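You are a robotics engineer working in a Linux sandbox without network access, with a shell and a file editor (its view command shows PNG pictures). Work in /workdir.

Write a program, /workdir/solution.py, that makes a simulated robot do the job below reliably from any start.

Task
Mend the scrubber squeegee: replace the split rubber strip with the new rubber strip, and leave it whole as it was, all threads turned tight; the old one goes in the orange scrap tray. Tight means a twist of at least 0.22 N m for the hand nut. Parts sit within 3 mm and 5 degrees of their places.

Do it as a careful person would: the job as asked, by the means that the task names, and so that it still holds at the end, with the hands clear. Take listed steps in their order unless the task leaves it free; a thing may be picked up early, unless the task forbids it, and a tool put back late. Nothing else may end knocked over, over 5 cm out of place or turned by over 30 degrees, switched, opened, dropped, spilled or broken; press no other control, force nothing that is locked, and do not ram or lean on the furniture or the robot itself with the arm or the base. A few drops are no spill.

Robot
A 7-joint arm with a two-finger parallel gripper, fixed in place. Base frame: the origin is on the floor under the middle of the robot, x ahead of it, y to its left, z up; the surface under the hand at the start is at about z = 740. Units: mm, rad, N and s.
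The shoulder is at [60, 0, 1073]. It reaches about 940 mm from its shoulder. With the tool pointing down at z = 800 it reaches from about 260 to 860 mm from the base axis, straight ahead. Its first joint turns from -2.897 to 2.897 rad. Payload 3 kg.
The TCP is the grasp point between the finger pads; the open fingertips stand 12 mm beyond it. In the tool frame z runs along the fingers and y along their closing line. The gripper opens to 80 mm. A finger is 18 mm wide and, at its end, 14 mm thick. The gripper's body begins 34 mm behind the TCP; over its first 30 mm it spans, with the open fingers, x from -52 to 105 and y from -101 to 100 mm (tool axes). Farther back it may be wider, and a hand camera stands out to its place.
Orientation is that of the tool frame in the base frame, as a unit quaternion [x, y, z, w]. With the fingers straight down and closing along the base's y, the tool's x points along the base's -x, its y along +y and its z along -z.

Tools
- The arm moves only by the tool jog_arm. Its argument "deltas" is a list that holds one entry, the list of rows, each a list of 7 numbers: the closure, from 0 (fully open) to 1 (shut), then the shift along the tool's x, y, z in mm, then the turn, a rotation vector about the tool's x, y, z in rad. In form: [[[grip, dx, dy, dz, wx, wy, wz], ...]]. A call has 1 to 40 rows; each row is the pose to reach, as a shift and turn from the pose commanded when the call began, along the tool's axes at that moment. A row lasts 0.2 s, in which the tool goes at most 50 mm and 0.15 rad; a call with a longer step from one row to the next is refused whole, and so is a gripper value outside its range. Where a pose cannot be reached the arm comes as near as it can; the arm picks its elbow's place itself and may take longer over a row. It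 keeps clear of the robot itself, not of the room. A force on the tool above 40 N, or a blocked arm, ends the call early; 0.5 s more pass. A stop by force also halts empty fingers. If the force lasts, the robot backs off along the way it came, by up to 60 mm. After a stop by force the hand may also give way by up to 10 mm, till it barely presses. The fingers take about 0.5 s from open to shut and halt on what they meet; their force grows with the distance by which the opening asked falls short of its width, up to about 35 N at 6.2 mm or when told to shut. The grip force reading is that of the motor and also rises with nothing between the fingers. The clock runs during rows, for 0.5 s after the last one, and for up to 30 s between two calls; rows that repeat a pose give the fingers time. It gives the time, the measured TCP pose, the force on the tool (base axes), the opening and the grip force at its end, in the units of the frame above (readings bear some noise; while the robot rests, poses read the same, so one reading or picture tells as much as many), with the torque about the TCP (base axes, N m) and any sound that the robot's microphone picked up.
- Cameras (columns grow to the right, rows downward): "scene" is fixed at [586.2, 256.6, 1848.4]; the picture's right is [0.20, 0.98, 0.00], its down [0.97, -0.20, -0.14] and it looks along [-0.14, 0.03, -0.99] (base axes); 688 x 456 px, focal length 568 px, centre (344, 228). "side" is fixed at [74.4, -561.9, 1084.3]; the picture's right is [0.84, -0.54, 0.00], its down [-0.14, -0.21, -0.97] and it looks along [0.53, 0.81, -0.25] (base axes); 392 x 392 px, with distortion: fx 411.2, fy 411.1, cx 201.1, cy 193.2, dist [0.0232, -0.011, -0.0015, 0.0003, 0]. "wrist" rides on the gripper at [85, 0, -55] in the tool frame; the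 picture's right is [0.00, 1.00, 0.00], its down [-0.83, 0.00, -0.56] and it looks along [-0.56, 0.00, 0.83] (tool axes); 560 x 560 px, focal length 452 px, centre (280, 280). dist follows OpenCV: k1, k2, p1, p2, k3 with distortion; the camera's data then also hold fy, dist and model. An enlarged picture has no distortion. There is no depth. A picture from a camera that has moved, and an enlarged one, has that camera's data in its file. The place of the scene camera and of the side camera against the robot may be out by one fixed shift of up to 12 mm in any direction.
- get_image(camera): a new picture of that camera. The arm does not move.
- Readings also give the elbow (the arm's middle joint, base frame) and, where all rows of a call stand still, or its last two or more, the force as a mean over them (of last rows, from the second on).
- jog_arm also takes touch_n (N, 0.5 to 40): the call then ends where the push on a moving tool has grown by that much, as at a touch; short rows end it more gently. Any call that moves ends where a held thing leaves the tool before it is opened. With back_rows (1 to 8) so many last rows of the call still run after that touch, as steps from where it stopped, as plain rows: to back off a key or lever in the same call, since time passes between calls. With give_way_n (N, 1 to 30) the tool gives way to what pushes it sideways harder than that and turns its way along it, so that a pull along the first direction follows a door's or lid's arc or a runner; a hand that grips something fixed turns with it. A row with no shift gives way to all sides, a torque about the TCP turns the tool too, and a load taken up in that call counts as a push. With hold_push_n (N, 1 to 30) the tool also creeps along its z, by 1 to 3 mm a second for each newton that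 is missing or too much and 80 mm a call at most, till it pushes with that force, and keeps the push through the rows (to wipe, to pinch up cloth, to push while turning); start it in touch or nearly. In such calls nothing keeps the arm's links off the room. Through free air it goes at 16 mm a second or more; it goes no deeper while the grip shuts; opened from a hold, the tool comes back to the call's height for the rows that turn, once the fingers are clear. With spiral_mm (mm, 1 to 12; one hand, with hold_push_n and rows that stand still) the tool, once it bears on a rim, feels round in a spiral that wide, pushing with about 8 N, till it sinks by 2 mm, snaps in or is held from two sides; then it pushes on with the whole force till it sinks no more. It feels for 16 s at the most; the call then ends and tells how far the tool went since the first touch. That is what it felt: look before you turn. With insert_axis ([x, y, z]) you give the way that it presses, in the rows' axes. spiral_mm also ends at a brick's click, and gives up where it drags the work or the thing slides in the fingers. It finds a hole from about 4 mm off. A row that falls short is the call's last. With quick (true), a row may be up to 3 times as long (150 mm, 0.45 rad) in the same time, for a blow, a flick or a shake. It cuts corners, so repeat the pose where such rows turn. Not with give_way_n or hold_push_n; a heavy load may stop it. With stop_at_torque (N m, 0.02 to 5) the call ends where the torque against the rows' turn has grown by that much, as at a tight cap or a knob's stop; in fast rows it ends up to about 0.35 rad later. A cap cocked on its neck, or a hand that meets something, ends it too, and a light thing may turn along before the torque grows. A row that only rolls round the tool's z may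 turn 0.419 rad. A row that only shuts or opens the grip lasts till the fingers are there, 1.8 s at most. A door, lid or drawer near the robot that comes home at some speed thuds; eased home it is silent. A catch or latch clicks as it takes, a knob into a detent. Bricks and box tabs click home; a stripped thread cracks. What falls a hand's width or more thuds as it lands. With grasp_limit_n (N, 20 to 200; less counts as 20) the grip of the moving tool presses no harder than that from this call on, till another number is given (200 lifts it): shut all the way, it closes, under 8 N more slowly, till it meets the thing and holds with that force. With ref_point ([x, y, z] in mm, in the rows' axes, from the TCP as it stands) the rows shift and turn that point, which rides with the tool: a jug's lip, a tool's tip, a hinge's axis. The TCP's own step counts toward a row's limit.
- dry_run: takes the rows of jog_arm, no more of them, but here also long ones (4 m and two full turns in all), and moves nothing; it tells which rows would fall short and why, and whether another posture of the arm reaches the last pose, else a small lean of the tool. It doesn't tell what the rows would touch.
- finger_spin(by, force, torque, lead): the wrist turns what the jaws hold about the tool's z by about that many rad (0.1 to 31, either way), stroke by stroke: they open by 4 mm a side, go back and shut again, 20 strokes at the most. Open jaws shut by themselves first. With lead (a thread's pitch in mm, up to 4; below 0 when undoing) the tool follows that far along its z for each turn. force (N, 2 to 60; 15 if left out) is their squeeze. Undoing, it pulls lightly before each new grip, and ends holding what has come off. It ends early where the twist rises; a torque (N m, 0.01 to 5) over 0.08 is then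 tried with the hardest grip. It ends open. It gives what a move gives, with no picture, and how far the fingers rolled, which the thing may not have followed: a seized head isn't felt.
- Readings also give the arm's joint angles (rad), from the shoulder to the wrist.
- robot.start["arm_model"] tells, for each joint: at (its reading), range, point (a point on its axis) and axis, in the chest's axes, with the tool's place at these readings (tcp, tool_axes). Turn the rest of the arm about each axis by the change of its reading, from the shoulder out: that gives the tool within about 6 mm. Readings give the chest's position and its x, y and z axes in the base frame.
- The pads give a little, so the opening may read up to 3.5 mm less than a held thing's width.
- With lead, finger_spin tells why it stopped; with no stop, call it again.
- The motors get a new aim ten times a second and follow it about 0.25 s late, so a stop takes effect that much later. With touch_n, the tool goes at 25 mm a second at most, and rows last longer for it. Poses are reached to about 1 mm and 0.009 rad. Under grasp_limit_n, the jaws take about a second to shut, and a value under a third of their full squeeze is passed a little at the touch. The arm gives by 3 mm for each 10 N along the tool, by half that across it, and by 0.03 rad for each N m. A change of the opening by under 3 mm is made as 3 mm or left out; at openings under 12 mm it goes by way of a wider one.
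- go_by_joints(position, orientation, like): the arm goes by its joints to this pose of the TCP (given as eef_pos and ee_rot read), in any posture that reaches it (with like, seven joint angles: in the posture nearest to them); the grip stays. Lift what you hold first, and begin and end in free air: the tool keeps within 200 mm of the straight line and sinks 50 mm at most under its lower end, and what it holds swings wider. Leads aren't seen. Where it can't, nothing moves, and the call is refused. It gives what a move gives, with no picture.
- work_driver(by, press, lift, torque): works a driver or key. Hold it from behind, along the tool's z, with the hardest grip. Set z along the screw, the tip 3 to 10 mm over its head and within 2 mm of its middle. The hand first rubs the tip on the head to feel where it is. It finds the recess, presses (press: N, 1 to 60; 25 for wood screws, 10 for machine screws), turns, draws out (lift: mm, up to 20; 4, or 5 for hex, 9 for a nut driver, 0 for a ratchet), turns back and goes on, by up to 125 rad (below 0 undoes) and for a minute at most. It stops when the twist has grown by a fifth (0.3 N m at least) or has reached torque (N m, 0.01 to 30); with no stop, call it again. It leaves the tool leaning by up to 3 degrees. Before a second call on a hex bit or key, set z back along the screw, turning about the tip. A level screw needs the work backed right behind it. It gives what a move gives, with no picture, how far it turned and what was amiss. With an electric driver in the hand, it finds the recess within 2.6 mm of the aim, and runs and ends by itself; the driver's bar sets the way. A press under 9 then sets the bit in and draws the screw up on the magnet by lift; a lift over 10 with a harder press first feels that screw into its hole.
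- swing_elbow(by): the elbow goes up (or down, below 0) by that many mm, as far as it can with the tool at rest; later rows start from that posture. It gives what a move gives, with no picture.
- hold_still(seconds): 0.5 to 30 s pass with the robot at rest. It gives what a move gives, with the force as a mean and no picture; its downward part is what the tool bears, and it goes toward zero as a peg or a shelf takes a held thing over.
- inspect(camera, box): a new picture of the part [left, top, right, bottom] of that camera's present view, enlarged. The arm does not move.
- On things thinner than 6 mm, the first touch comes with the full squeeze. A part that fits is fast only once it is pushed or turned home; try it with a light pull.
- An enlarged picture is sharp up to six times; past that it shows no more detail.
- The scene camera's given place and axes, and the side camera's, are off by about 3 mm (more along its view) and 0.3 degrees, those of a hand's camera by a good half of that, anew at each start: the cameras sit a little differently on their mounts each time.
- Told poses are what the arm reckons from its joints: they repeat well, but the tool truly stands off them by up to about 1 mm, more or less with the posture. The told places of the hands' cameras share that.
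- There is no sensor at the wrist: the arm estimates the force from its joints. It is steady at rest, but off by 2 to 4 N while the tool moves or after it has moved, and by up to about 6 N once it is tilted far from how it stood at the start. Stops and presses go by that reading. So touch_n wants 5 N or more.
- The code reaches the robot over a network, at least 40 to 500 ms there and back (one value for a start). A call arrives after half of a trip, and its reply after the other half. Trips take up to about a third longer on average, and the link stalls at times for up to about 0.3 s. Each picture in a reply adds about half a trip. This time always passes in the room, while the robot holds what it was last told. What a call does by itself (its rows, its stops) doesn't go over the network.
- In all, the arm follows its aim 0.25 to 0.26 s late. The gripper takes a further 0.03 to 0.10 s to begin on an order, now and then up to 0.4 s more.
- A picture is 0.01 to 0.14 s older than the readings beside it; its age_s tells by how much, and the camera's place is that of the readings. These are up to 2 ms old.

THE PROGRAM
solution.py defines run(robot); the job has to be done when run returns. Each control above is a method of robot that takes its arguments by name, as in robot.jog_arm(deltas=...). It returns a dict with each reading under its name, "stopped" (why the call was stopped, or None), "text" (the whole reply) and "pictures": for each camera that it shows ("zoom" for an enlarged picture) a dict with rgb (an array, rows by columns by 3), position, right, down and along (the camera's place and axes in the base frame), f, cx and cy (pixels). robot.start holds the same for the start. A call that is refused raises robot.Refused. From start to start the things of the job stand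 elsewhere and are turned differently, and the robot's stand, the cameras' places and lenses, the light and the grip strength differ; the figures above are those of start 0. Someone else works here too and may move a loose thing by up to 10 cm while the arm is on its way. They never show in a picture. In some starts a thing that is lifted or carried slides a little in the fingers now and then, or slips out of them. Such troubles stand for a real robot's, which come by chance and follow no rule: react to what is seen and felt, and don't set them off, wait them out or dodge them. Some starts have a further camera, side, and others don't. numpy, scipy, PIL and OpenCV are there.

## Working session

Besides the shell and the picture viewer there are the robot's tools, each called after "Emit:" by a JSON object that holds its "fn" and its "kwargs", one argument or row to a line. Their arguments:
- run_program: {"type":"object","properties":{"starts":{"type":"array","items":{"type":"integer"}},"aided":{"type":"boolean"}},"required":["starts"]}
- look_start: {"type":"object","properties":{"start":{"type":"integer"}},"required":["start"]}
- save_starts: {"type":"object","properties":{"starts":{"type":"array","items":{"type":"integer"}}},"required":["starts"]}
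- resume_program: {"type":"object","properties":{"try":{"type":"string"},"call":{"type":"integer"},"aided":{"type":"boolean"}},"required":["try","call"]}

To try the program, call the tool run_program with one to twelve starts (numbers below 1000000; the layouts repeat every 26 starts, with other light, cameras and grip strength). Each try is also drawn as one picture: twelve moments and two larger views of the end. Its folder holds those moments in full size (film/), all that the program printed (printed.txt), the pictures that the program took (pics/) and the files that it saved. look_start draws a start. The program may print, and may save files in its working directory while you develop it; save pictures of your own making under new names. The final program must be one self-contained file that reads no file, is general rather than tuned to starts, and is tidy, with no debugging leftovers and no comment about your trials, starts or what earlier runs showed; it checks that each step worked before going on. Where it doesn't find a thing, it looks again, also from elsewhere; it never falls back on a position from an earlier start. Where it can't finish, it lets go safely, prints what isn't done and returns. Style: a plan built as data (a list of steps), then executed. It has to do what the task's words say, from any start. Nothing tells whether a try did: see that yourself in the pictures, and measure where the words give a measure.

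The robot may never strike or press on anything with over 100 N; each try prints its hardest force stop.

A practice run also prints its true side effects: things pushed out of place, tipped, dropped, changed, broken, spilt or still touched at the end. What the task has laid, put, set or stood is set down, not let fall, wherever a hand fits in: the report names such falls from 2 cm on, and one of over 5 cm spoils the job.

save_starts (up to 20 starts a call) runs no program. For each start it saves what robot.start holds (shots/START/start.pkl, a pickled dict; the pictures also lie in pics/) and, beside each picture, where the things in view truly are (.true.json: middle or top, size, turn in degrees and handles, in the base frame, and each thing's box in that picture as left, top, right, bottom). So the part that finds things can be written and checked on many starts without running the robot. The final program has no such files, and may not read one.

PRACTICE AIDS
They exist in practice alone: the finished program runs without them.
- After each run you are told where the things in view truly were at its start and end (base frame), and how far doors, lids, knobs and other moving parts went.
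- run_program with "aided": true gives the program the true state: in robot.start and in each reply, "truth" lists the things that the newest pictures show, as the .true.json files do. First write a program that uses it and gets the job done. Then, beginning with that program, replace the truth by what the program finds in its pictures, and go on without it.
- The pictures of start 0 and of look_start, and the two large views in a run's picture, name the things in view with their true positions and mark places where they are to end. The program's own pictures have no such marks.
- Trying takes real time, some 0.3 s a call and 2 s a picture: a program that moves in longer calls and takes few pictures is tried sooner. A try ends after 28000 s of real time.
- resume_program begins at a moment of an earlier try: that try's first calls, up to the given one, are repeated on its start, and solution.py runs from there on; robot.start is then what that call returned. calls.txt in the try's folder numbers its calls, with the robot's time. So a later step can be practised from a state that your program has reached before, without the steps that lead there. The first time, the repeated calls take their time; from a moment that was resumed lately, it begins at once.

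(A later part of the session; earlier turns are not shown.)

```bash
cd /workdir; cat src/e_arm.py; cat src/d_map.py
```

```text
# ---------------------------------------------------------------- the arm

FINE_SHIFT, FINE_TURN = 1.0, 0.009
HOME_RADIUS, HOME_Z = 350.0, 1050.0
HOME_JOINTS, RAISED_JOINTS = (-0.5, 0.0, 2.65, 0.0, 1.0), (0.3, 0.0, 0.0, 0.0)
NUT_OPENING, LOWEST_ON_STUD = 47.0, NUT_SEAT_Z - 1.0


def upright(heading):
    """The tool's axes with the fingers pointing down and its x along a heading."""
    return frame(heading) * [1, -1, -1]


def heading_of(turn):
    return np.arctan2(turn[1, 0] + turn[0, 1], turn[0, 0] - turn[1, 1])


class Arm:
    """Moves of the tool to poses in the base frame. The aim is the pose last commanded."""

    def __init__(self, robot):
        self.robot, self.reading, self.closure = robot, robot.start, 0.0
        self.aim_at, self.aim_axes = self.at, self.axes
        self.loaded, self.met = False, 0.0

    @property
    def at(self):
        return np.array(self.reading["eef_pos"], float)

    @property
    def axes(self):
        return Rotation.from_quat(self.reading["ee_rot"]).as_matrix()

    @property
    def joints(self):
        return np.array(self.reading["joint angles"])

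    @property
    def width(self):
        return self.reading["grip_width"]

    @property
    def twist(self):
        return self.reading["ft_torque"][2]

    def jog(self, rows, **options):
        """Run rows; True where they ended early by feel, as the options ask for."""
        rows = np.array(rows, float)
        self.reading, self.closure = self.robot.jog_arm(deltas=[rows.tolist()], **options), rows[-1, 0]
        stopped, short = self.reading["stopped"], any(key.startswith("out of reach") for key in self.reading)
        aim_at, aim_axes = self.aim_at + self.aim_axes @ rows[-1, 1:4], self.aim_axes @ rotation(rows[-1, 4:])
        shift, turn = self.at - aim_at, rotation_vector(self.axes @ aim_axes.T)
        trust = 1.0 if stopped or short else 0.25
        self.aim_at = aim_at + shift * np.where(np.abs(shift) > 1.1 * FINE_SHIFT, 1.0, trust)
        self.aim_axes = rotation(turn * np.where(np.abs(turn) > FINE_TURN, 1.0, trust)) @ aim_axes
        if self.loaded and self.width < 15:
            self.loaded = False
            raise Trouble("the part slipped out of the fingers")
        if short:
            raise Trouble("a pose is out of reach")
        if stopped and not options:
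            raise Trouble(stopped)
        return bool(stopped)

    def raise_elbow(self):
        """Bring the elbow back over the line from the shoulder to the tool, if it has swung aside."""
        aside = (np.array(self.reading["elbow"]) - SHOULDER) @ axes(bearing(self.at - SHOULDER))[1]
        if abs(aside) > 90:
            self.reading = self.robot.swing_elbow(by=200)
            log("    elbow raised", aside, np.array(self.reading["joint angles"]), self.at - self.aim_at, self.reading["text"][:150].replace("\n", " "))  # DEV

    def go(self, at, turn=None, pace=None, **options):
        """Go straight to a pose, turning the way round that the wrist allows; True where a touch ended it."""
        turn = self.aim_axes if turn is None else turn
        pace = pace or (25.0 if self.loaded else 45.0)
        ends = []
        for place, tool in ((self.aim_at, self.aim_axes), (at, turn)):
            heading = unwrap(heading_of(tool), place)
            ends.append(np.r_[place, heading, rotation_vector(upright(heading).T @ tool)])
        way = ends[1] - ends[0]
        count = int(max(np.linalg.norm(way[:3]) / pace, np.linalg.norm(way[3:]) / 0.11)) + 1
        poses = np.linspace(*ends, count + 1)[1:]
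        for part in np.array_split(poses, (count + 39) // 40):
            self.raise_elbow()
            rows = [[self.closure, *(pose[:3] - self.aim_at) @ self.aim_axes,
                     *rotation_vector(self.aim_axes.T @ upright(pose[3]) @ rotation(pose[4:]))] for pose in part]
            if self.jog(rows, **options):
                return True
        return False

    def go_by_joints(self, at, turn, posture):
        self.reading = self.robot.go_by_joints(position=at.tolist(), like=[float(angle) for angle in posture],
                                               orientation=Rotation.from_matrix(turn).as_quat().tolist())
        self.aim_at, self.aim_axes = self.at, self.axes
        if self.reading["stopped"]:
            raise Trouble(self.reading["stopped"])

    def sweep(self, azimuth, heading):
        """Go by the joints, elbow up, to a pose high over the table's edge in some direction from the shoulder."""
        at = level(SHOULDER + HOME_RADIUS * axes(azimuth)[0], HOME_Z)
        goal = at, upright(heading), [azimuth, *HOME_JOINTS, azimuth + np.pi - unwrap(heading, at)]
        try:
            self.go_by_joints(*goal)
        except self.robot.Refused:
            if not self.is_hooked():
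                raise
            self.unhook()
            self.go_by_joints(*goal)

    def pose_for(self, posture):
        """The tool's place and axes at some joint angles."""
        model = {key: np.array(value) for key, value in self.robot.start["arm_model"].items()}
        at, turn = model["tcp"], model["tool_axes"].T
        for change, point, axis in list(zip(posture - model["at"], model["point"], model["axis"]))[::-1]:
            at, turn = point + rotation(change * axis) @ (at - point), rotation(change * axis) @ turn
        return at + self.reading["chest position"], turn

    def is_hooked(self):
        """Whether the arm stands far round to one side, where the robot's own mast bars its way to the front."""
        azimuth = bearing(self.at - SHOULDER)
        shift = frame(-azimuth / 2) @ (self.at - SHOULDER) + SHOULDER - self.at
        row = [self.closure, *shift @ self.axes, *-azimuth / 2 * Z @ self.axes]
        return abs(azimuth) > 1.7 and "robot's body" in self.robot.dry_run(deltas=[[row]])["text"]

    def unhook(self):
        """Bring the arm out from behind the mast: back from it, straight up, round to the front and down."""
        side = np.sign(self.joints[0] + self.joints[2])
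        away = side * axes(bearing(self.at - self.reading["elbow"]))[1]
        self.go_by_joints(self.at + 130 * away, frame(0.4 * side) @ self.axes, self.joints)
        postures = [self.joints, self.joints + side * np.eye(7)[0], [2.2 * side, 0.0, 1.2 * side, *RAISED_JOINTS],
                    [0.8 * side, 0.0, 0.0, *RAISED_JOINTS], [0.8 * side, *HOME_JOINTS, 0.0]]
        for first, last in zip(postures, postures[1:]):
            for posture in np.linspace(first, last, 5)[1:]:
                self.go_by_joints(*self.pose_for(posture), posture)

    def feel(self, rise, touch=7.0):
        """Go slowly up, or down below 0, till a touch; tell how far short of the whole way it stopped."""
        goal = self.aim_at + rise * Z
        return abs(self.at[2] - goal[2]) if self.go(goal, pace=2.0, touch_n=touch) else 0.0

    def press(self, depth):
        """Go slowly down, pushing on past a light catch; tell how far short of the whole way it stopped."""
        short = self.feel(-depth, touch=6)
        return self.feel(-short, touch=11) if short else 0.0

    def feel_round(self):
        """Feel for a hole in a small spiral, and push in."""
        self.jog([[self.closure, 0, 0, 0, 0, 0, 0]] * 3, hold_push_n=9, spiral_mm=4)

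    def drag(self, shift):
        """Press lightly on what the fingertips touch, and take it along."""
        shares = np.r_[0, 0, np.linspace(0, 1, int(np.linalg.norm(shift) / 3) + 2)]
        self.jog([[self.closure, *share * shift @ self.aim_axes, 0, 0, 0] for share in shares], hold_push_n=5)

    def open(self, width):
        self.loaded = False
        self.jog([[1 - min(width, 80) / 80, 0, 0, 0, 0, 0, 0]])

    def shut(self, least, most):
        """Shut the fingers and note the width that they meet; open them again unless it is in a range."""
        opening = 80 * (1 - self.closure)
        self.jog([[1, 0, 0, 0, 0, 0, 0]])
        self.met = self.width
        if not least < self.met < most:
            self.open(opening)
            raise Trouble(f"the fingers shut to {self.met} mm, which is not the part's width")

    def screw(self, angle):
        """Turn a nut in the grip, following its thread; above 0 tightens."""
        count = int(abs(angle) / 0.4) + 1
        shares = [*np.arange(1, count + 1) / count, 1.0]
        sink = min(THREAD_PITCH * angle / (2 * np.pi), self.aim_at[2] - LOWEST_ON_STUD)
        shut = [[1, 0, 0, 0, 0, 0, 0]] if self.closure < 1 else []
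        self.jog(shut + [[1, 0, 0, share * sink, 0, 0, share * angle] for share in shares])

    def swing(self, angle):
        """Let go of a nut and turn round it."""
        count = int(abs(angle) / 0.4) + 1
        self.jog([[1 - NUT_OPENING / 80, 0, 0, 0, 0, 0, share * angle] for share in [*np.arange(count + 1) / count, 1.0]])

# ---------------------------------------------------------------- room on the table

WRIST_REACH, NEAREST_REACH, TOOL_LENGTH, ROLL_MIDDLE, BASE_RADIUS = 708.0, 305.0, 207.0, 1.25 * np.pi, 110.0
SQUEEGEE_BOX = (HALF_LENGTH, -30.0, 58.0)
SQUEEGEE_PARTS = ((HALF_LENGTH, -30.0, 15.0), (78.0, 15.0, 58.0))
REST_PARTS = ((0.0, (125.0, -17.0, 2.0)), (-125.0, (10.0, -43.0, 28.0)), (125.0, (10.0, -43.0, 28.0)))
HAND = np.array([[0, -60, 52], [0, -30, 52], [0, 0, 52], [0, 30, 52], [0, 60, 52], [40, 0, 45], [70, 0, 42]], float)
LEANING_HAND = np.array([[100, 0, 35], [50, 0, 35], *([u, v, 45] for u in (10, -45) for v in (-62, 0, 62)), [-100, 0, 60], [-160, 0, 60]], float)
DRAGS = np.array([(0, 0), *((0, v) for v in (-55, -35, -20, 20, 35, 55)), *((u, 0) for u in (-100, -60, 60, 100))], float)


def disc(size):
    return cv2.getStructuringElement(cv2.MORPH_ELLIPSE, (size, size))


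def discs_at(discs, at, yaw):
    """Middles of discs given as (u, v, radius), for many places and yaws at once."""
    u, v = axes(yaw)
    return at[..., None, :] + discs[:, :1] * u[..., None, :] + discs[:, 1:2] * v[..., None, :]


def body_discs(thing, lead=0.0):
    """Discs that cover a thing, from a point this far ahead of its middle."""
    if thing in NUTS:
        return np.array([[0.0, 0.0, 20.0]])
    return np.array([[u - lead, 0, breadth(thing) / 2 + 3] for u in np.linspace(10 - HALF_LENGTH, HALF_LENGTH - 10, 13)])


def finger_discs(opening, radius):
    return np.array([[0, side * (opening / 2 + 7), radius] for side in (-1, 1)])


def load_discs(thing, lead):
    """Discs that cover a thing, gripped this far ahead of its middle, and the open fingers beside it."""
    return np.vstack([body_discs(thing, lead), finger_discs(breadth(thing) + 20, 13)])


def wrist_distance(at, pointing=-Z):
    """How far the wrist is from the shoulder with the tool at a place and pointing some way."""
    flange = at - TOOL_LENGTH * pointing - SHOULDER
    along = (flange * pointing).sum(-1)
    return np.hypot(along, np.sqrt((flange ** 2).sum(-1) - along ** 2) - 88)


def in_reach(at, pointing=-Z):
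    return wrist_distance(at, pointing) <= WRIST_REACH and gap(at - TOOL_LENGTH * pointing, SHOULDER) >= NEAREST_REACH


def within_reach(pivot, at, turn):
    """A pose of the tool, drawn in where it is too far off, and leant outward about a point where it is too near."""
    outward, tangent = axes(bearing(at - SHOULDER))
    while wrist_distance(at) > WRIST_REACH:
        at = at - 5 * outward
    for lean in (rotation(angle * tangent) for angle in np.arange(0, 0.55, 0.03)):
        if in_reach(pivot + lean @ (at - pivot), lean @ turn[:, 2]):
            break
    return pivot + lean @ (at - pivot), lean @ turn


def roll_middle(at):
    """The tool's heading at which its last joint is in the middle of its range."""
    return bearing(at - SHOULDER) + ROLL_MIDDLE


def unwrap(heading, at):
    return roll_middle(at) + wrap(heading - roll_middle(at))


def shortfall(have, want):
    return np.maximum(want - have, 0) ** 2


def reach_cost(at):
    """Grows towards both ends of the hand's reach."""
    inside = gap(at, SHOULDER) - NEAREST_REACH
    return 0.5 * shortfall(WRIST_REACH - wrist_distance(at), 45) + 5 * shortfall(inside, 25) + 0.03 * shortfall(inside, 90)


class Table:
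    """Clear top, edges and tall things of the table, from a scene view. Beyond its ends there may be walls."""
    CELL, HALF = 4.0, 220

    def __init__(self, view, squeegee, tray, parts):
        self.pose = Pose(level(squeegee.at, TABLE_Z), squeegee.yaw)
        logs = np.log(cv2.GaussianBlur(view.rgb, (0, 0), 1.3) + 4)
        slope = np.hypot(*(cv2.Scharr(logs, -1, *order, scale=1 / 32) for order in ((1, 0), (0, 1)))).max(-1)
        plain = view.from_above((slope < 0.026).astype(np.float32), self.pose, self.HALF, self.CELL) > 0.9
        chroma = cv2.blur(np.diff(view.from_above(logs, self.pose, self.HALF, self.CELL)), (3, 3))
        beside = self.cover([(squeegee, SQUEEGEE_BOX)], 45) & plain
        plain &= np.linalg.norm(chroma - np.median(chroma[beside], axis=0), axis=-1) < 0.08
        plain = cv2.morphologyEx(plain.astype(np.uint8), cv2.MORPH_OPEN, disc(7))
        _, regions = cv2.connectedComponents(plain | self.cover(parts, 25), connectivity=4)
        clear = np.isin(regions, np.flatnonzero(np.bincount(regions[beside])[1:] > 20) + 1) & (plain > 0)
        low_things = [(tray, extent(TRAY)), *parts]
        low = self.cover([(squeegee, SQUEEGEE_BOX), *low_things], 35)
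        top = np.zeros(clear.shape, np.uint8)
        cv2.fillConvexPoly(top, cv2.convexHull(cv2.findNonZero((clear | self.cover(low_things, 0)).astype(np.uint8))), 1)
        tall = cv2.morphologyEx((~clear & ~low).astype(np.uint8), cv2.MORPH_OPEN, disc(9))
        tall[:self.HALF] = 0
        tall[np.maximum.accumulate((top | self.cover(low_things, 70))[::-1])[::-1] == 0] = 1
        cv2.circle(tall, self.cells(SHOULDER).tolist(), int(BASE_RADIUS / self.CELL), 1, -1)
        self.clear, self.top, self.headroom = (self.distances(mask) for mask in (clear, top, tall == 0))
        self.berth = self.distances(~self.cover([(squeegee, SQUEEGEE_BOX)], 0))

    def cells(self, points):
        local = np.stack([(points - self.pose.at) @ axis for axis in axes(self.pose.yaw)], -1)
        return np.clip(np.rint(local / self.CELL) + self.HALF, 0, 2 * self.HALF).astype(np.int32)

    def cover(self, boxes, margin):
        mask = np.zeros((2 * self.HALF + 1,) * 2, np.uint8)
        for pose, box in boxes:
            cv2.fillConvexPoly(mask, self.cells(corners(pose, box, margin)), 1)
        return mask > 0

    def distances(self, mask):
        """The distance to a mask's border: above 0 inside it, below 0 outside."""
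        inside, outside = (cv2.distanceTransform(m.astype(np.uint8), cv2.DIST_L2, 5) for m in (mask > 0, mask == 0))
        return self.CELL * (inside - outside)

    def obstacles(self, boxes, squeegee, tray):
        """Distances from some low things, and from the squeegee and the tray's walls, where the fingers flare."""
        walls = self.cover([(tray, extent(TRAY))], 6) & ~self.cover([(tray, extent(TRAY))], -10)
        return self.distances(~(self.cover(boxes, -2) | self.cover([(squeegee, box) for box in SQUEEGEE_PARTS], 6) | walls))

    def clearances(self, field, discs, at, yaw):
        cells = self.cells(discs_at(discs, at, yaw))
        return field[cells[..., 1], cells[..., 0]] - discs[:, 2]

    def room(self, field, discs, at, yaw):
        return self.clearances(field, discs, at, yaw).min(-1)

    def drag_cost(self, field, flat, pose, shift):
        """Grows where a shift pushes a flat part into things or towards the table's edge."""
        way = spot(pose, 0, middle(flat)) + np.outer(np.linspace(0, 1, 5), shift)
        discs, yaws = body_discs(flat), np.full(len(way), pose.yaw)
        rooms = self.clearances(field, discs, way, yaws)
        return (0.3 * np.linalg.norm(shift) + shortfall(rooms, np.minimum(rooms[0], -5) - 4).sum()
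                + shortfall(self.room(self.top, discs, way, yaws)[-1], 0))

    def hand_cost(self, at, yaw, posts=()):
        """Grows where the hand, pointing down, nears tall things, posts or the ends of the arm's reach."""
        cost = shortfall(self.room(self.headroom, HAND, at, yaw), 15)
        middles = discs_at(HAND, at, yaw)
        for post in posts:
            cost = cost + 12 * shortfall((gap(middles, post) - HAND[:, 2]).min(-1), 12)
        cost = cost + 3 * shortfall(WRIST_REACH - wrist_distance(at), 5) + shortfall(gap(at, SHOULDER), NEAREST_REACH)
        return cost + 3000 * shortfall(np.pi - np.abs(wrap(yaw - roll_middle(at))), 1.0)

    def best_spot(self, source, cost_of):
        """The place and heading for the hand over the clear top that cost least, with the way there from a source."""
        grid = 12.0 * np.mgrid[-45:46, -30:26].reshape(2, -1).T
        places = level(self.pose.at + grid @ np.array(axes(self.pose.yaw)), TABLE_Z + 15)
        places = places[self.room(self.clear, np.zeros((1, 3)), places, np.zeros(len(places))) > 20]
        best = (np.inf, None)
        for turn in np.radians(np.arange(-180, 180, 10)):
            cost = cost_of(places, np.full(len(places), source.yaw + turn)) + gap(places, source.at) + 60 * abs(turn)
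            if len(cost) and cost.min() < best[0]:
                best = (cost.min(), Pose(places[cost.argmin()], source.yaw + turn))
        Table.last = best[0]  # DEV
        if best[0] > 6000:
            raise Trouble("there is no free spot on the table")
        return best[1]

    def free_spot(self, thing, lead, source, posts, taken=()):
        """The best pose of the hand for setting a thing down: clear of the squeegee and of the table's edge, handy to pick up."""
        discs, (berth, verge, regrip) = load_discs(thing, lead), (55, 75, 0.0) if thing in NUTS else (100, 50, LEAD - lead)

        def cost_of(places, yaws):
            room = self.room(self.clear, discs, places, yaws)
            for point in taken:
                room = np.minimum(room, (gap(discs_at(discs, places, yaws), point) - discs[:, 2] - 25).min(-1))
            headroom = np.minimum(self.room(self.headroom, discs, places, yaws),
                                  self.room(self.headroom, discs, (places + source.at) / 2, (yaws + source.yaw) / 2))
            hand = np.maximum(*(self.hand_cost(at, yaws, posts) + reach_cost(at) for at in (places, places + regrip * axes(yaws)[0])))
            return (np.where(room < 0, np.inf, 4 * shortfall(room, 12)) + shortfall(headroom, 20) + hand
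                    + 0.2 * shortfall(self.room(self.top, discs, places, yaws), verge)
                    + 0.06 * shortfall(self.room(self.berth, discs[:-2], places, yaws), berth))

        return self.best_spot(source, cost_of)

    def tipping_spot(self, field, source):
        """The best pose of the hand for tipping a nut over, with room for it to lean both ways."""
        def cost_of(places, yaws):
            rooms = [self.room(distances, LEANING_HAND, places, yaws) for distances in (field, self.headroom)]
            return (2 * shortfall(rooms[0], 12) + shortfall(rooms[1], 25) + self.hand_cost(places, yaws)
                    + 2 * shortfall(self.room(self.clear, body_discs(NUTS[0]), places, yaws), 30)
                    + shortfall(140 - np.abs(gap(places, SHOULDER) - 490), 0))

        return self.best_spot(source, cost_of)

    def half_way(self, discs, start, end):
        """A pose between two of the hand that keeps a carried thing over the table and off tall things."""
        first, last = unwrap(start.yaw, start.at), unwrap(end.yaw, end.at)
        grid = np.mgrid[-6:7, -6:7, 0:5].reshape(3, -1).T
        vias = (start.at + end.at) / 2 + 25.0 * grid * FLAT
        yaws = first + (last - first) * grid[:, 2] / 4
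        cost = gap(vias, start.at) + gap(vias, end.at) + 0.1 * gap(vias, (start.at + end.at) / 2) + 10 * np.abs(grid[:, 2] - 2)
        for at, yaw in ((start.at, first), (end.at, last)):
            for share in np.linspace(0.125, 1, 8):
                places, headings = at + share * (vias - at), yaw + share * (yaws - yaw)
                cost += 0.1 * (self.hand_cost(places, headings) + shortfall(self.room(self.headroom, discs, places, headings), 35))
                cost += 0.01 * shortfall(self.room(self.top, discs, places, headings), 10)
        return Pose(vias[cost.argmin()], yaws[cost.argmin()])
```

```bash
cd /workdir; cat src/b_see.py src/c_fit.py; cat dev/tail.py; cat dev/sum.sh dev/lg.sh
```

```text
# ---------------------------------------------------------------- pictures

CAMERA_AT = np.array([85.0, 0.0, -55.0])
CAMERA_AXES = np.array([[0.0, -125.0, -85.0], [1.0, 0.0, 0.0], [0.0, -85.0, 125.0]]) / [1, *[np.hypot(85, 125)] * 2]
FINGER_ROW = 0.72


class View:
    """A picture and its camera, corrected by a shift and a turn in the camera's own axes."""

    def __init__(self, picture, correction=np.zeros(6), on_hand=False):
        told = Rotation.from_matrix(np.column_stack([picture[k] for k in ("right", "down", "along")])).as_matrix()
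        self.picture, self.on_hand = picture, on_hand
        self.rgb = picture["rgb"].astype(np.float32)
        self.at = np.array(picture["position"]) + told @ correction[:3]
        self.axes = told @ rotation(correction[3:])
        self.f, self.centre = picture["f"], np.array([picture["cx"], picture["cy"]]) - 0.5
        self.tool_axes = told @ CAMERA_AXES.T
        self.tool_at = np.array(picture["position"]) - self.tool_axes @ CAMERA_AT

    def project(self, points):
        q = (points - self.at) @ self.axes
        return self.centre + self.f * q[..., :2] / q[..., 2:]

    def rays(self, pixels):
        return np.insert((pixels - self.centre) / self.f, 2, 1.0, axis=-1) @ self.axes.T

    def on_plane(self, pixels, z):
        rays = self.rays(pixels)
        return self.at + rays * (z - self.at[2]) / rays[..., 2:]

    def from_above(self, layer, pose, half, cell):
        """A layer of the picture laid on the level plane through a pose; columns run along u, rows along v."""
        u, v = axes(pose.yaw)
        basis = np.column_stack([cell * u, cell * v, pose.at - half * cell * (u + v) - self.at])
        lens = np.array([[self.f, 0, self.centre[0]], [0, self.f, self.centre[1]], [0, 0, 1]])
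        return cv2.warpPerspective(layer, lens @ self.axes.T @ basis, (2 * half + 1,) * 2,
                                   flags=cv2.INTER_LINEAR | cv2.WARP_INVERSE_MAP)

    def colours(self):
        """The class of each pixel: the palette's nearest in log(red / green) and log(green / blue), the table being grey."""
        r, g, b = np.moveaxis(np.log(cv2.GaussianBlur(self.rgb, (0, 0), 0.8) + 4), -1, 0)
        chroma, light = np.stack([r - g, g - b], -1), (r + g + b) / 3
        off_centre = np.linalg.norm(np.moveaxis(np.indices(light.shape)[::-1], 0, -1) - self.centre, axis=-1) / self.f
        grey = (chroma[..., 0] < 0.32) & (chroma[..., 1] < 0.36) & (self.on_hand | (off_centre < 0.25))
        chroma -= np.median(chroma[grey], axis=0)
        nearest = np.linalg.norm(chroma[..., None, :] - np.array(list(PALETTE), np.float32), axis=-1).argmin(-1)
        classes = np.array(list(PALETTE.values()))[nearest]
        classes[(classes == GREY) & (light < np.percentile(light[grey], 70) - 0.65)] = DARK
        return classes

    def open_pixels(self):
        """1 where the fingers cannot be in the way."""
        mask = np.ones(self.rgb.shape[:2], np.float32)
        if self.on_hand:
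            mask[int(FINGER_ROW * len(mask)):] = 0
        return mask

    def shadow(self, outlines):
        """1 where the picture shows what lies inside any of these outlines."""
        mask = np.zeros(self.rgb.shape[:2], np.float32)
        for points in outlines:
            ahead = points + np.maximum(5 - (points - self.at) @ self.axes[:, 2:], 0) * self.axes[:, 2]
            cv2.fillConvexPoly(mask, cv2.convexHull(np.rint(self.project(ahead)).astype(np.int32)), 1)
        return mask


def outline(colours, z, u, v0, v1, rim=10.0, blur=0.0):
    """Patches for a rectangle of some colours with other colours all round it, beyond a blur along its sides."""
    return [Patch(colours, 1, z, -u, u, v0, v1),
            Patch(colours, -1, z, -u, u, v0 - blur - rim, v0 - blur), Patch(colours, -1, z, -u, u, v1 + blur, v1 + blur + rim),
            Patch(colours, -1, z, -u - 2 * rim, -u, v0, v1), Patch(colours, -1, z, u, u + 2 * rim, v0, v1)]


def model_of(thing, top):
    """A loose thing with its top at some height. The bar's flanks and shadows round it are as dark as its top."""
    u, front, back = extent(thing)
    if thing is BAR:
        return outline(thing.colours, top, u, front, back, rim=6.0, blur=5.0)
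    return outline(thing.colours, top - 6 if thing in NUTS else top, u, front, back, min((back - front) / 2, 20))


def squeegee_model(layers):
    """The squeegee with these flat parts on its studs, from the bottom up."""
    hose = [Patch((DARK,), 1, 758, -12, 12, 22, 56)]
    if not layers:
        lip, before, _, *ends = outline((DARK,), 748, 158, -32, -18)
        return hose + [lip, before, *ends, Patch((DARK,), -1, BEAM_Z, -155, 155, -12, 2)]
    strip, top = layers[0], layers[0].seat + layers[0].thick
    if len(layers) == 1:
        return hose + model_of(strip, top)
    return (hose + outline(strip.colours, top, HALF_LENGTH, strip.front, BAR.front)
            + [Patch((DARK, YELLOW), 1, top + BAR.thick, -HALF_LENGTH, HALF_LENGTH, BAR.front, BAR.back)])


def locate(view, model, near, reach, swing, hidden=None, avoid=()):
    """Where a model of coloured patches fits a view best, and how well (1 at best).

    The search goes up to reach from the place of near and up to swing from its yaw.
    """
    classes, seen = view.colours(), view.open_pixels() * (1 if hidden is None else 1 - hidden)
    votes = {p.colours: np.where(np.isin(classes, p.colours), seen, -seen) for p in model}
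    size = max(max(np.abs(p[3:])) for p in model)

    def sums(layers, pose, n, cell):
        pad = int(size / cell) + 2
        tables = {key: cv2.integral(view.from_above(layers[key[0]], Pose(level(pose.at, key[1]), pose.yaw), n + pad, cell))
                  for key in {(p.colours, p.z) for p in model}}
        for p in model:
            u0, u1, v0, v1 = (slice(k, k + 2 * n + 1) for k in np.floor(np.array(p[3:]) / cell + pad + 1).astype(int))
            table = tables[p.colours, p.z]
            yield p.sign, cell ** 2 * (table[v1, u1] - table[v0, u1] - table[v1, u0] + table[v0, u0])

    def search(near, reach, swing, cell, step):
        n, turns, found = int(reach / cell), int(swing / step), []
        grid = cell * np.arange(-n, n + 1)
        for yaw in near.yaw + step * np.arange(-turns, turns + 1):
            score = sum(sign * total for sign, total in sums(votes, Pose(near.at, yaw), n, cell))
            u, v = axes(yaw)
            for point in avoid:
                score[np.hypot(grid - (point - near.at) @ u, grid[:, None] - (point - near.at) @ v) < 25] = -np.inf
            row, column = np.unravel_index(score.argmax(), score.shape)
            found.append((score.max(), Pose(near.at + grid[column] * u + grid[row] * v, yaw)))
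        return max(found, key=lambda entry: entry[0])

    _, pose = search(near, reach, swing, 4.0, 0.05)
    score, pose = search(pose, 10, min(swing, 0.05), 1.0, 0.006)
    visible = sum(total.item() for _, total in sums(dict.fromkeys(votes, seen), pose, 0, 1.0))
    area = sum((p.u1 - p.u0) * (p.v1 - p.v0) for p in model)
    return pose, score / max(visible, min(0.9 * area, 5000 if view.on_hand else np.inf))


# ---------------------------------------------------------------- close measurements

def sample(image, pixels):
    grid = pixels.reshape(-1, pixels.shape[-2], 2).astype(np.float32)
    values = cv2.remap(image, grid[..., 0], grid[..., 1], cv2.INTER_LINEAR)
    return values.reshape(pixels.shape[:-1] + image.shape[2:])


def arc(centre, radius, count=40, towards=0.0, span=2 * np.pi):
    """Points and tangents of a level arc."""
    outward, tangents = axes(towards + span * ((np.arange(count) + 0.5) / count - 0.5))
    return centre + radius * outward, tangents


def match(view, curves, reach, ways=np.eye(3)[:2], calm=None):
    """The shift, along two ways, that lays curves on the edges of a view and calm points off them; None if none does."""
    points, tangents = (np.vstack(part) for part in zip(*curves))
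    along = view.project(points + 0.01 * tangents) - view.project(points)
    along /= np.linalg.norm(along, axis=1, keepdims=True)
    scale = view.f / np.linalg.norm(points.mean(0) - view.at)

    def search(start, step, n, calm=None):
        soft = cv2.GaussianBlur(np.sqrt(view.rgb), (0, 0), max(0.8, 0.7 * step * scale))
        slopes = [cv2.Scharr(soft, -1, *order, scale=1 / 32) for order in ((1, 0), (0, 1))]
        shifts = start + step * np.mgrid[-n:n + 1, -n:n + 1].reshape(2, -1).T @ ways
        gx, gy = (sample(slope, view.project(points + shifts[:, None])) for slope in slopes)
        across = np.linalg.norm(gx * along[:, 1:] - gy * along[:, :1], axis=-1)
        lengthwise = np.linalg.norm(gx * along[:, :1] + gy * along[:, 1:], axis=-1)
        edges, unrest = np.sqrt(np.maximum(across - lengthwise, 0)).mean(1), 0.0
        if calm is not None:
            unrest = sample(np.linalg.norm(np.dstack(slopes), axis=-1) ** 0.5, view.project(calm + shifts[:, None])).mean(1)
        best = np.argmax(edges - 1.2 * unrest)
        return shifts[best], edges[best], np.median(edges)

    shift, strength, usual = search(np.zeros(3), 0.3, int(reach / 0.3), calm)
    match.last = (strength, strength / max(usual, 1e-6))  # DEV
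    return search(shift, 0.04, 10)[0] if strength > max(0.3, usual * (3.5 if calm is None else 2.0)) else None


def see_nut(view, guess, reach=6.0, ways=np.eye(3)[:2]):
    """The middle of a nut's top, from the rings of its insert."""
    shift = match(view, [arc(guess, 4.75), arc(guess, 3.3)], reach, ways)
    if shift is None:
        raise Unseen("the nut is not where it should be")
    return guess + shift


def shows_boss(view, top):
    """Whether the rim of the round boss on a nut's underside shows round the middle of its top."""
    soft = cv2.GaussianBlur(np.log(view.rgb + 4), (0, 0), 0.8)
    rings = sample(soft, view.project(np.array([arc(top, radius, 60)[0] for radius in (9.5, 10.5, 11.5, 12.5)])))
    plain, _, rim = np.median(np.linalg.norm(np.diff(rings, axis=0), axis=-1), axis=1)
    shows_boss.last = (plain, rim)  # DEV
    return rim > 0.1 + 2 * plain


def blob_near(view, mask, near, reach, least, most):
    """Hull and place of the blob of a mask that is nearest to a point, among those of some area in square mm."""
    contours, _ = cv2.findContours(cv2.morphologyEx(mask.astype(np.uint8), cv2.MORPH_OPEN, disc(7)), cv2.RETR_EXTERNAL, cv2.CHAIN_APPROX_SIMPLE)
    cell, best = (np.linalg.norm(near - view.at) / view.f) ** 2, (None, None)
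    for contour in contours:
        if least < cv2.contourArea(contour) * cell < most:
            hull = cv2.fillConvexPoly(np.zeros(mask.shape, np.uint8), cv2.convexHull(contour), 1)
            place = view.on_plane(np.argwhere(hull).mean(0)[::-1], near[2])
            if gap(place, near) < reach:
                reach, best = gap(place, near), (hull, place)
    return best


def see_knob(view, near):
    """Points on the rays to the middle of a nut that may lie anyhow and to the mouth of its hole, and its outline's spread."""
    knob, centre = blob_near(view, (view.colours() == YELLOW) * view.open_pixels(), near, 70, 400, 3500)
    if knob is None:
        raise Unseen("the nut is not where it fell")
    red = view.rgb[..., 0]
    hole, mouth = blob_near(view, knob & (red < 0.6 * np.median(red[knob > 0])), centre, 12, 8, 90)
    return centre, centre if hole is None else mouth, np.cov(view.on_plane(np.argwhere(knob)[:, ::-1], near[2])[:, :2].T)


def see_stud(view, guess, foot_z, reach=12.0):
    """The middle of a stud's top, from its outline between its tip and its foot, which has no edges just outside."""
    away, length = bearing(guess - view.at), guess[2] - foot_z
    depths = np.arange(1.5, length, 0.8)[:, None]

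    def contour(radius, face):
        flanks = [(guess + side * axes(away)[1] - depths * Z, np.tile(Z, (len(depths), 1))) for side in (-radius, radius)]
        return flanks + [face, arc(guess - Z, radius, 30, away, np.pi), arc(guess - length * Z, radius, 20, away + np.pi, np.pi)]

    calm = np.vstack([points for points, _ in contour(4.1, arc(guess, 1.0, 30))])
    shift = match(view, contour(3.0, arc(guess, 2.0, 20)), reach, calm=calm)
    if shift is None:
        raise Unseen("the stud is not where it should be")
    return guess + shift


def cross_rays(sightings):
    """The point nearest to the rays of some (view, point) pairs."""
    rays = [(view.at, (point - view.at) / np.linalg.norm(point - view.at)) for view, point in sightings]
    normals = [np.eye(3) - np.outer(ray, ray) for _, ray in rays]
    return np.linalg.solve(sum(normals), sum(n @ start for n, (start, _) in zip(normals, rays)))


def long_edges(view, flat, origin, turn, slack):
    """Side and pixel of the first clear edge on each way outward from a flat part's middle line."""
    stations = np.arange(-150.0, 151.0, 2.0)
    stations = stations[np.abs(np.abs(stations) - STUD_U) > 8, None, None, None] + np.linspace(-1, 1, 9)[:, None, None]
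    soft, free = cv2.GaussianBlur(np.sqrt(view.rgb), (0, 0), 0.8), view.open_pixels()

    def profiles(across):
        pixels = view.project(origin + stations * turn[:, 0] + np.outer(across, turn[:, 1]))
        pixels = pixels[(sample(free, pixels) > 0.99).all((1, 2))]
        if not len(pixels):
            raise Unseen(f"the {flat.name} is out of sight")
        return pixels.mean(1), np.linalg.norm(gaussian_filter1d(sample(soft, pixels).mean(1), 1.5, axis=1, order=1), axis=-1)

    found, grain = [], np.median(profiles(np.arange(-4.0, 4.0, 0.1))[1])
    for side, edge in ((-1, flat.front + flat.worn), (1, flat.back)):
        for line, slope in zip(*profiles(edge + side * np.arange(-slack, slack, 0.1))):
            inner, least = slope[1:-1], max(0.01, 4 * grain, 0.35 * slope.max())
            peaks = np.flatnonzero((inner >= slope[:-2]) & (inner > slope[2:]) & (inner > least))
            if len(peaks):
                found.append((side, *line[peaks[0] + 1]))
    return np.array(found).reshape(-1, 3)


def see_edges(view, flat, origin, turn, slack=5.0):
    """Place and axes of a flat part from its two long edges, which leave open where it is lengthwise."""
    yaw, pitch = bearing(turn[:, 0]), -np.arcsin(turn[2, 0])
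    for room in (slack, 3.0, 2.0):
        edges = long_edges(view, flat, origin, frame(yaw, pitch), room)
        sides, rays = edges[:, 0], view.rays(edges[:, 1:])
        wanted = np.where(sides < 0, flat.front + flat.worn, flat.back)

        def moved(x):
            return origin + x[0] * axes(yaw)[1] + x[1] * Z, yaw + x[2] / 100, pitch + x[3] / 100

        def misfit(x):
            at, *angles = moved(x)
            eye, sight = (view.at - at) @ frame(*angles), rays @ frame(*angles)
            depth = np.where((eye[1] - wanted) * sides > 0, -flat.thick, 0)
            return np.r_[eye[1] + sight[:, 1] * (depth - eye[2]) / sight[:, 2] - wanted, 0.01 * x]

        x = least_squares(misfit, np.zeros(4), loss="soft_l1", f_scale=0.2).x
        x = least_squares(misfit, x, loss="cauchy", f_scale=0.1).x
        close = np.abs(misfit(x)[:-4]) < 0.35
        origin, yaw, pitch = moved(x)
    see_edges.last = [(close[sides == side].sum(), (sides == side).sum()) for side in (-1, 1)]  # DEV
    if min(close[sides == side].sum() for side in (-1, 1)) < 10:
        raise Unseen(f"the edges of the {flat.name} are not where they should be")
    return origin, frame(yaw, pitch)


def see_hole(view, flat, origin, turn):
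    """Place and axes of a flat part, set right lengthwise by the hole at its leading end."""
    hole = origin + STUD_U * turn[:, 0]
    lower_rim = arc(hole - flat.thick * Z, HOLE_RADIUS, 12, bearing(hole - view.at), 2.0)
    shift = match(view, [arc(hole, HOLE_RADIUS), lower_rim], 12.0, turn.T[:2])
    if shift is None or abs(shift @ turn[:, 1]) > 1.2:
        raise Unseen(f"the hole of the {flat.name} is not where it should be")
    return origin + (shift @ turn[:, 0]) * turn[:, 0], turn


def see_flipped(view, flat, origin, turn):
    """Place and axes of a strip that lies upside down: it shows no wear, and its holes lie on the other side."""
    origin, turn = see_edges(view, flat._replace(worn=0.0), origin, turn, 7.0)
    across = 2 * middle(flat) * turn[:, 1]
    origin, _ = see_hole(view, flat, origin + across, turn)
    return (origin, turn @ frame(np.pi)) if flat is NEW else (origin - across, turn)


def fit_mount(sightings, nuts):
    """The hand camera's correction and the nuts' places, from (picture, pixel, nut) sightings."""
    units = np.array([2.0, 2.0, 2.0, 0.003, 0.003, 0.003])

    def misfit(x):
        tops = x[6:].reshape(-1, 3)
        misses = [(View(picture, x[:6] * units).on_plane(pixel, tops[k, 2]) - tops[k])[:2] for picture, pixel, k in sightings]
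        return np.r_[np.ravel(misses) / 0.15, x[:6], tops[:, 2] - NUT_SEAT_Z]

    fit = least_squares(misfit, np.r_[np.zeros(6), np.ravel(nuts)])
    if np.abs(fit.fun[:2 * len(sightings)]).max() * 0.15 > 0.7:
        raise Unseen("the looks at the nuts do not agree")
    return fit.x[:6] * units, fit.x[6:].reshape(-1, 3)



# DEV tail
import traceback, builtins
np.set_printoptions(precision=2, suppress=True, linewidth=220)
_S = dict(n=0, t=0.0, seen={}, job=None)
_file = open('log.txt', 'w')
def _fmt(a):
    if isinstance(a, (float, np.floating)): return '%.2f' % a
    if isinstance(a, (list, np.ndarray)): return ' '.join(str(np.array(a)).split())
    return str(a)
def log(*a, end='\n'):
    _file.write(('[%d p%d] ' % (_S['n'], _S.get('p', 0)) if end == '\n' else '') + ' '.join(map(_fmt, a)) + end); _file.flush()
def log_trouble():
    tb = traceback.format_exc().strip().split('\n')
    log('TROUBLE', tb[-1][:200], '<', ' '.join(l.split(', in ')[-1] for l in tb if l.strip().startswith('File')), 'match', np.array(getattr(match, 'last', 0)))
class _Proxy:
    def __init__(self, robot): self._r = robot; self.start = robot.start; self.Refused = robot.Refused; RESUME and self._pic()
    def _pic(self): self.start = dict(self.start, pictures=self._r.get_image(camera='scene')['pictures']); RESUME['n'] += 1
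    def __getattr__(self, name):
        def call(**kw):
            job = _S['job']; inject = False
            if INJECT and name == 'jog_arm' and job and job.hold and job.arm.loaded and 'hold_push_n' not in kw and _S.get('drops', 0) < MAXDROPS:
                rows = kw['deltas'][0]; thing = job.hold.thing; rng = _S['rng']
                if _S.get('lift') is not thing:
                    _S['lift'] = thing; far = FAR[thing.name.split()[-1]]
                    _S['left'] = (rng.uniform(20, 45) if rng.random() < 0.3 else rng.uniform(45, far)) if rng.random() < INJECT.get(thing.name.split()[-1], 0) else 1e9
                way = np.cumsum(np.linalg.norm(np.diff(np.vstack([np.zeros(3), np.array(rows)[:, 1:4]]), axis=0), axis=1))
                if _S['left'] <= way[-1]:
                    k = int(np.argmax(way >= _S['left'])); w = job.arm.width; inject = True; _S['drops'] = _S.get('drops', 0) + 1
                    tail = (rows + rows[-1:] * 3)[k:k + 2]
                    kw = dict(deltas=[(rows[:k] + [[1 - (w + 14) / 80] + r[1:] for r in tail + tail[-1:] * 2] + [[1] + tail[-1][1:]] * 4)[-40:]])
                _S['left'] -= way[-1]
            if job and not job.hold: _S['lift'] = None
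            r = getattr(self._r, name)(**kw); _S['n'] += 1; _S['t'] = r.get('clock', _S['t'])
            if inject: r['stopped'] = 'INJECT'
            if r.get('stopped') and 'as much as was asked' not in r['stopped']: log('STOP', r['stopped'][:200], r.get('eef_pos'), r.get('contact_force'))
            for k in r:
                if k.startswith('out of reach') or 'sound' in k or 'heard' in k: log('KEY', k[:150], str(r[k])[:150])
            if 'pictures' in r and r['pictures']: _S['p'] = _S.get('p', 0) + 1
            if 'elbow' in r:
                e = (np.array(r['elbow']) - SHOULDER) @ frame(bearing(np.array(r['eef_pos']) - SHOULDER))
                if abs(e[1]) > _S.get('e', 30) + 25: _S['e'] = abs(e[1]); log('    elbow', e, np.array(r['joint angles']))
            job = _S['job']; held = job.hold.thing.name.split()[-1] if job and job.hold else None
            names = {}
            for t in r.get('truth') or []:
                names.setdefault(t['name'], []).append(np.r_[t.get('centre', t.get('top')), t['yaw'], t.get('tilt', 0)])
            for nm, ps in names.items():
                old = _S['seen'].setdefault(nm, [])
                for p in ps:
                    if held and job.arm.loaded and held in nm and np.linalg.norm(p[:2] - r.get('eef_pos', job.arm.at)[:2]) < (60 if held == 'nut' else 400) and job.hold.thing.name.split()[0] in nm + ' first second':
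                        if 'eef_pos' in r:
                            R = Rotation.from_quat(r['ee_rot']).as_matrix(); q = np.r_[(p[:3] - r['eef_pos']) @ R, p[4]]
                            if _S.get('q') is None or _S['q'][0] != nm or np.abs(q - _S['q'][1]).max() > 2.2: log('    T in hand', nm, q); _S['q'] = (nm, q)
                        continue
                    d = [np.linalg.norm(p[:3] - o[:3]) + (0 if 'nut' in nm else 2 * abs((p[3] - o[3] + 90) % 180 - 90)) + abs(p[4] - o[4]) for o in old]
                    if not d or min(d) > 4.5:
                        (log('    T', nm, p) if old and not ('nut' in nm and 800 < p[2] < 806) else None); old.append(p)
                        if 'nut' not in nm: del old[:-1]
            return r
        return call
_run, _init = run, Job.__init__
def _i(self, robot): _init(self, robot); _S['job'] = self
Job.__init__ = _i
_fh = Job.free_hand
_states = open('states.txt', 'w')
def _f(self):
    _fh(self)
    P = lambda d: {k.name: (v.at.tolist(), float(v.yaw)) for k, v in d.items()}
    if self.squeegee: _states.write(repr(dict(n=_S['n'], step=_S.get('step'), mount=self.mount.tolist(), shift=self.scene_shift.tolist(), mounted=[k.name for k in self.mounted], loose=P(self.loose), homes=P(self.homes), dropped=[k.name for k in self.dropped], sq=(self.squeegee.at.tolist(), float(self.squeegee.yaw)))) + '\n'); _states.flush()
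Job.free_hand = _f
_co = carry_out
def carry_out(job, step):
    _S['step'] = step.name
    if RESUME and not _S.get('resumed'):
        if step.name != RESUME['step']: return True
        _S['resumed'] = True; _S['n'] = RESUME['n']; N = {k.name: k for k in (OLD, NEW, BAR, TRAY, *NUTS)}; P = lambda d: {N[k]: Pose(np.array(v[0]), v[1]) for k, v in d.items()}
        job.mount, job.scene_shift, job.mounted, job.loose, job.homes = np.array(RESUME['mount']), np.array(RESUME['shift']), [N[k] for k in RESUME['mounted']], P(RESUME['loose']), P(RESUME['homes'])
        job.dropped, job.squeegee, job.table = {N[k] for k in RESUME['dropped']}, Pose(np.array(RESUME['sq'][0]), RESUME['sq'][1]), 0
        log('  mount', job.mount * [1, 1, 1, 1e3, 1e3, 1e3])
    if STOP_AT and step.name.startswith(STOP_AT): return False
    return _co(job, step)
_sd = Job.set_down
def _set_down(self, pose, room=14.0):
    thing, rng = self.hold.thing, _S['rng']
    if not MOVE or thing in (OLD, NEW) or thing.name in _S.setdefault('moved', []) or rng.random() > MOVE: return _sd(self, pose, room)
    _S['moved'].append(thing.name); best = None
    for a in rng.uniform(0, 2 * np.pi, 300):
        p = Pose(pose.at + rng.uniform(60, 230) * axes(a)[0], pose.yaw + rng.uniform(-0.3, 0.3))
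        if self.table.room(self.table.clear, body_discs(thing), p.at, p.yaw) < 0 or self.table.room(self.table.clear, load_discs(thing, self.lead), self.tool_for(p)[0], p.yaw) < -5: continue
        r = gap(p.at, SHOULDER); score = -min(abs(r - 250), abs(r - 835))
        if best is None or score > best[0]: best = (score, p)
    if best is None: return _sd(self, pose, room)
    at, turn = self.tool_for(best[1]); t = axes(bearing(at - SHOULDER))[1]
    for a in sorted(np.arange(-0.4, 0.41, 0.02), key=abs):
        if in_reach(at, rotation(a * t) @ turn[:, 2]): break
    log('  MOVED', thing.name, best[1].at - pose.at, gap(best[1].at, SHOULDER), np.degrees(a))
    self.travel(at + 40 * Z, rotation(a * t) @ turn); self.arm.feel(-45, touch=6)
    self.note(thing, pose); self.homes[thing] = pose; self.let_go(room)
Job.set_down = _set_down
MOVE = 0
RESUME = None
STOP_AT = None
INJECT, SEED, MAXDROPS = {}, 2, 4
FAR = dict(bar=450, strip=650, nut=450)
def run(robot):
    _S['rng'] = np.random.default_rng(int(abs(robot.start['eef_pos'][0] + robot.start['joint angles'][1]) * 1000) + SEED)
    try: _run(_Proxy(robot))
    except Exception: log(traceback.format_exc()); raise
    log('END')
#!/bin/bash
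# one line per start: drops, landing poses, troubles
for d in /workdir/runs/$1_start*; do echo "$(basename $d): drops $(grep -c 'STOP INJECT\|STOP.*held thing left' $d/log.txt) presses $(grep -c ' press ' $d/log.txt) troubles $(grep -c TROUBLE $d/log.txt) last: $(grep STEP $d/log.txt | tail -1 | cut -d' ' -f4-8)"; done
#!/bin/bash
grep -v ' survey ' /workdir/runs/$1/log.txt | sed 's/<run_path>.Trouble: //; s/  */ /g' | cut -c1-${2:-190}
```

```bash
cd /workdir; cp -r src dev/src_074b; for f in src/*.py; do awk -v f=$f 'length($0)>130 && $0 !~ /# DEV$/ {print f":"NR": "length($0)": "$0}' $f; done; cat dev/ed.py; for f in src/*.py; do echo "== $f"; head -3 $f | cat -A | cut -c1-60; tail -3 $f | cat -A | cut -c1-60; done
```

```text
src/c_fit.py:60: 144:     contours, _ = cv2.findContours(cv2.morphologyEx(mask.astype(np.uint8), cv2.MORPH_OPEN, disc(7)), cv2.RETR_EXTERNAL, cv2.CHAIN_APPROX_SIMPLE)
src/d_map.py:9: 145: LEANING_HAND = np.array([[100, 0, 35], [50, 0, 35], *([u, v, 45] for u in (10, -45) for v in (-62, 0, 62)), [-100, 0, 60], [-160, 0, 60]], float)
src/d_map.py:175: 134:             hand = np.maximum(*(self.hand_cost(at, yaws, posts) + reach_cost(at) for at in (places, places + regrip * axes(yaws)[0])))
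src/d_map.py:202: 131:                 cost += 0.1 * (self.hand_cost(places, headings) + shortfall(self.room(self.headroom, discs, places, headings), 35))
src/f_job.py:82: 140:         zone = np.array([work + 400 * side * axes(ahead)[1] - back * axes(ahead)[0] for side in np.linspace(-1, 1, 9) for back in (0, 200)])
src/f_job.py:128: 132:         self.squeegee, score = locate(view, squeegee_model(self.layers), Pose(view.on_plane(view.centre, TABLE_Z), 0.0), 400, np.pi)
src/f_job.py:140: 148:             pose, score = locate(view, model_of(thing, pose.at[2]), pose, reach, 0 if thing in NUTS else swing, self.lookalike(thing, view), others)
src/f_job.py:381: 147:         costs = (np.abs(along) + 5 * np.abs(across) + 2 * shortfall(self.table.room(self.obstacles(flat), finger_discs(0, 8), places, headings), 0)
src/f_job.py:409: 142:         costs = [self.clearest(flat, grips, opening_for(flat), shift)[2] + self.table.drag_cost(field, flat, pose, shift) for shift in shifts]
src/f_job.py:599: 133:             taken = [*discs_at(load_discs(BAR, LEAD), bar.at, bar.yaw), *(spot(self.squeegee, u, -70) for u in range(-150, 151, 50))]
src/f_job.py:625: 138:         seen, score = locate(view, model_of(TRAY, TRAY_RIM_Z), tray, 60, 0.02, view.shadow([corners(near, (80, OLD.front, OLD.back), 2)]))
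class Ed:
    def __init__(s,n): s.n='/workdir/src/'+n+'.py' if '/' not in n else n; s.t=open(s.n).read()
    def rep(s,a,b):
        assert a in s.t,a
        s.t=s.t.replace(a,b); s.save()
    def span(s,a,b,new):
        i=s.t.index(a); j=s.t.index(b,i+1) if b else len(s.t); s.t=s.t[:i]+new+s.t[j:]; s.save()
    def save(s): open(s.n,'w').write(s.t)
== src/a_head.py
"""Replace the split rubber strip of a scrubber squeegee wit
$
Units are mm, rad and N, in the robot's base frame. Each lon
    return np.array([spot(pose, *corner) for corner in ((-u,
$
$
== src/b_see.py
$
# ----------------------------------------------------------
$
    area = sum((p.u1 - p.u0) * (p.v1 - p.v0) for p in model)
    return pose, score / max(visible, min(0.9 * area, 5000 i
$
== src/c_fit.py
$
# ----------------------------------------------------------
$
        raise Unseen("the looks at the nuts do not agree")$
    return fit.x[:6] * units, fit.x[6:].reshape(-1, 3)$
$
== src/d_map.py
$
# ----------------------------------------------------------
$
                cost += 0.01 * shortfall(self.room(self.top,
        return Pose(vias[cost.argmin()], yaws[cost.argmin()]
$
== src/e_arm.py
$
$
# ----------------------------------------------------------
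        """Let go of a nut and turn round it."""$
        count = int(abs(angle) / 0.4) + 1$
        self.jog([[1 - NUT_OPENING / 80, 0, 0, 0, 0, 0, shar
== src/f_job.py
$
$
# ----------------------------------------------------------
            print("Not done:", "; ".join(left.name for left 
            return$
    print("The squeegee is mended.")$
```

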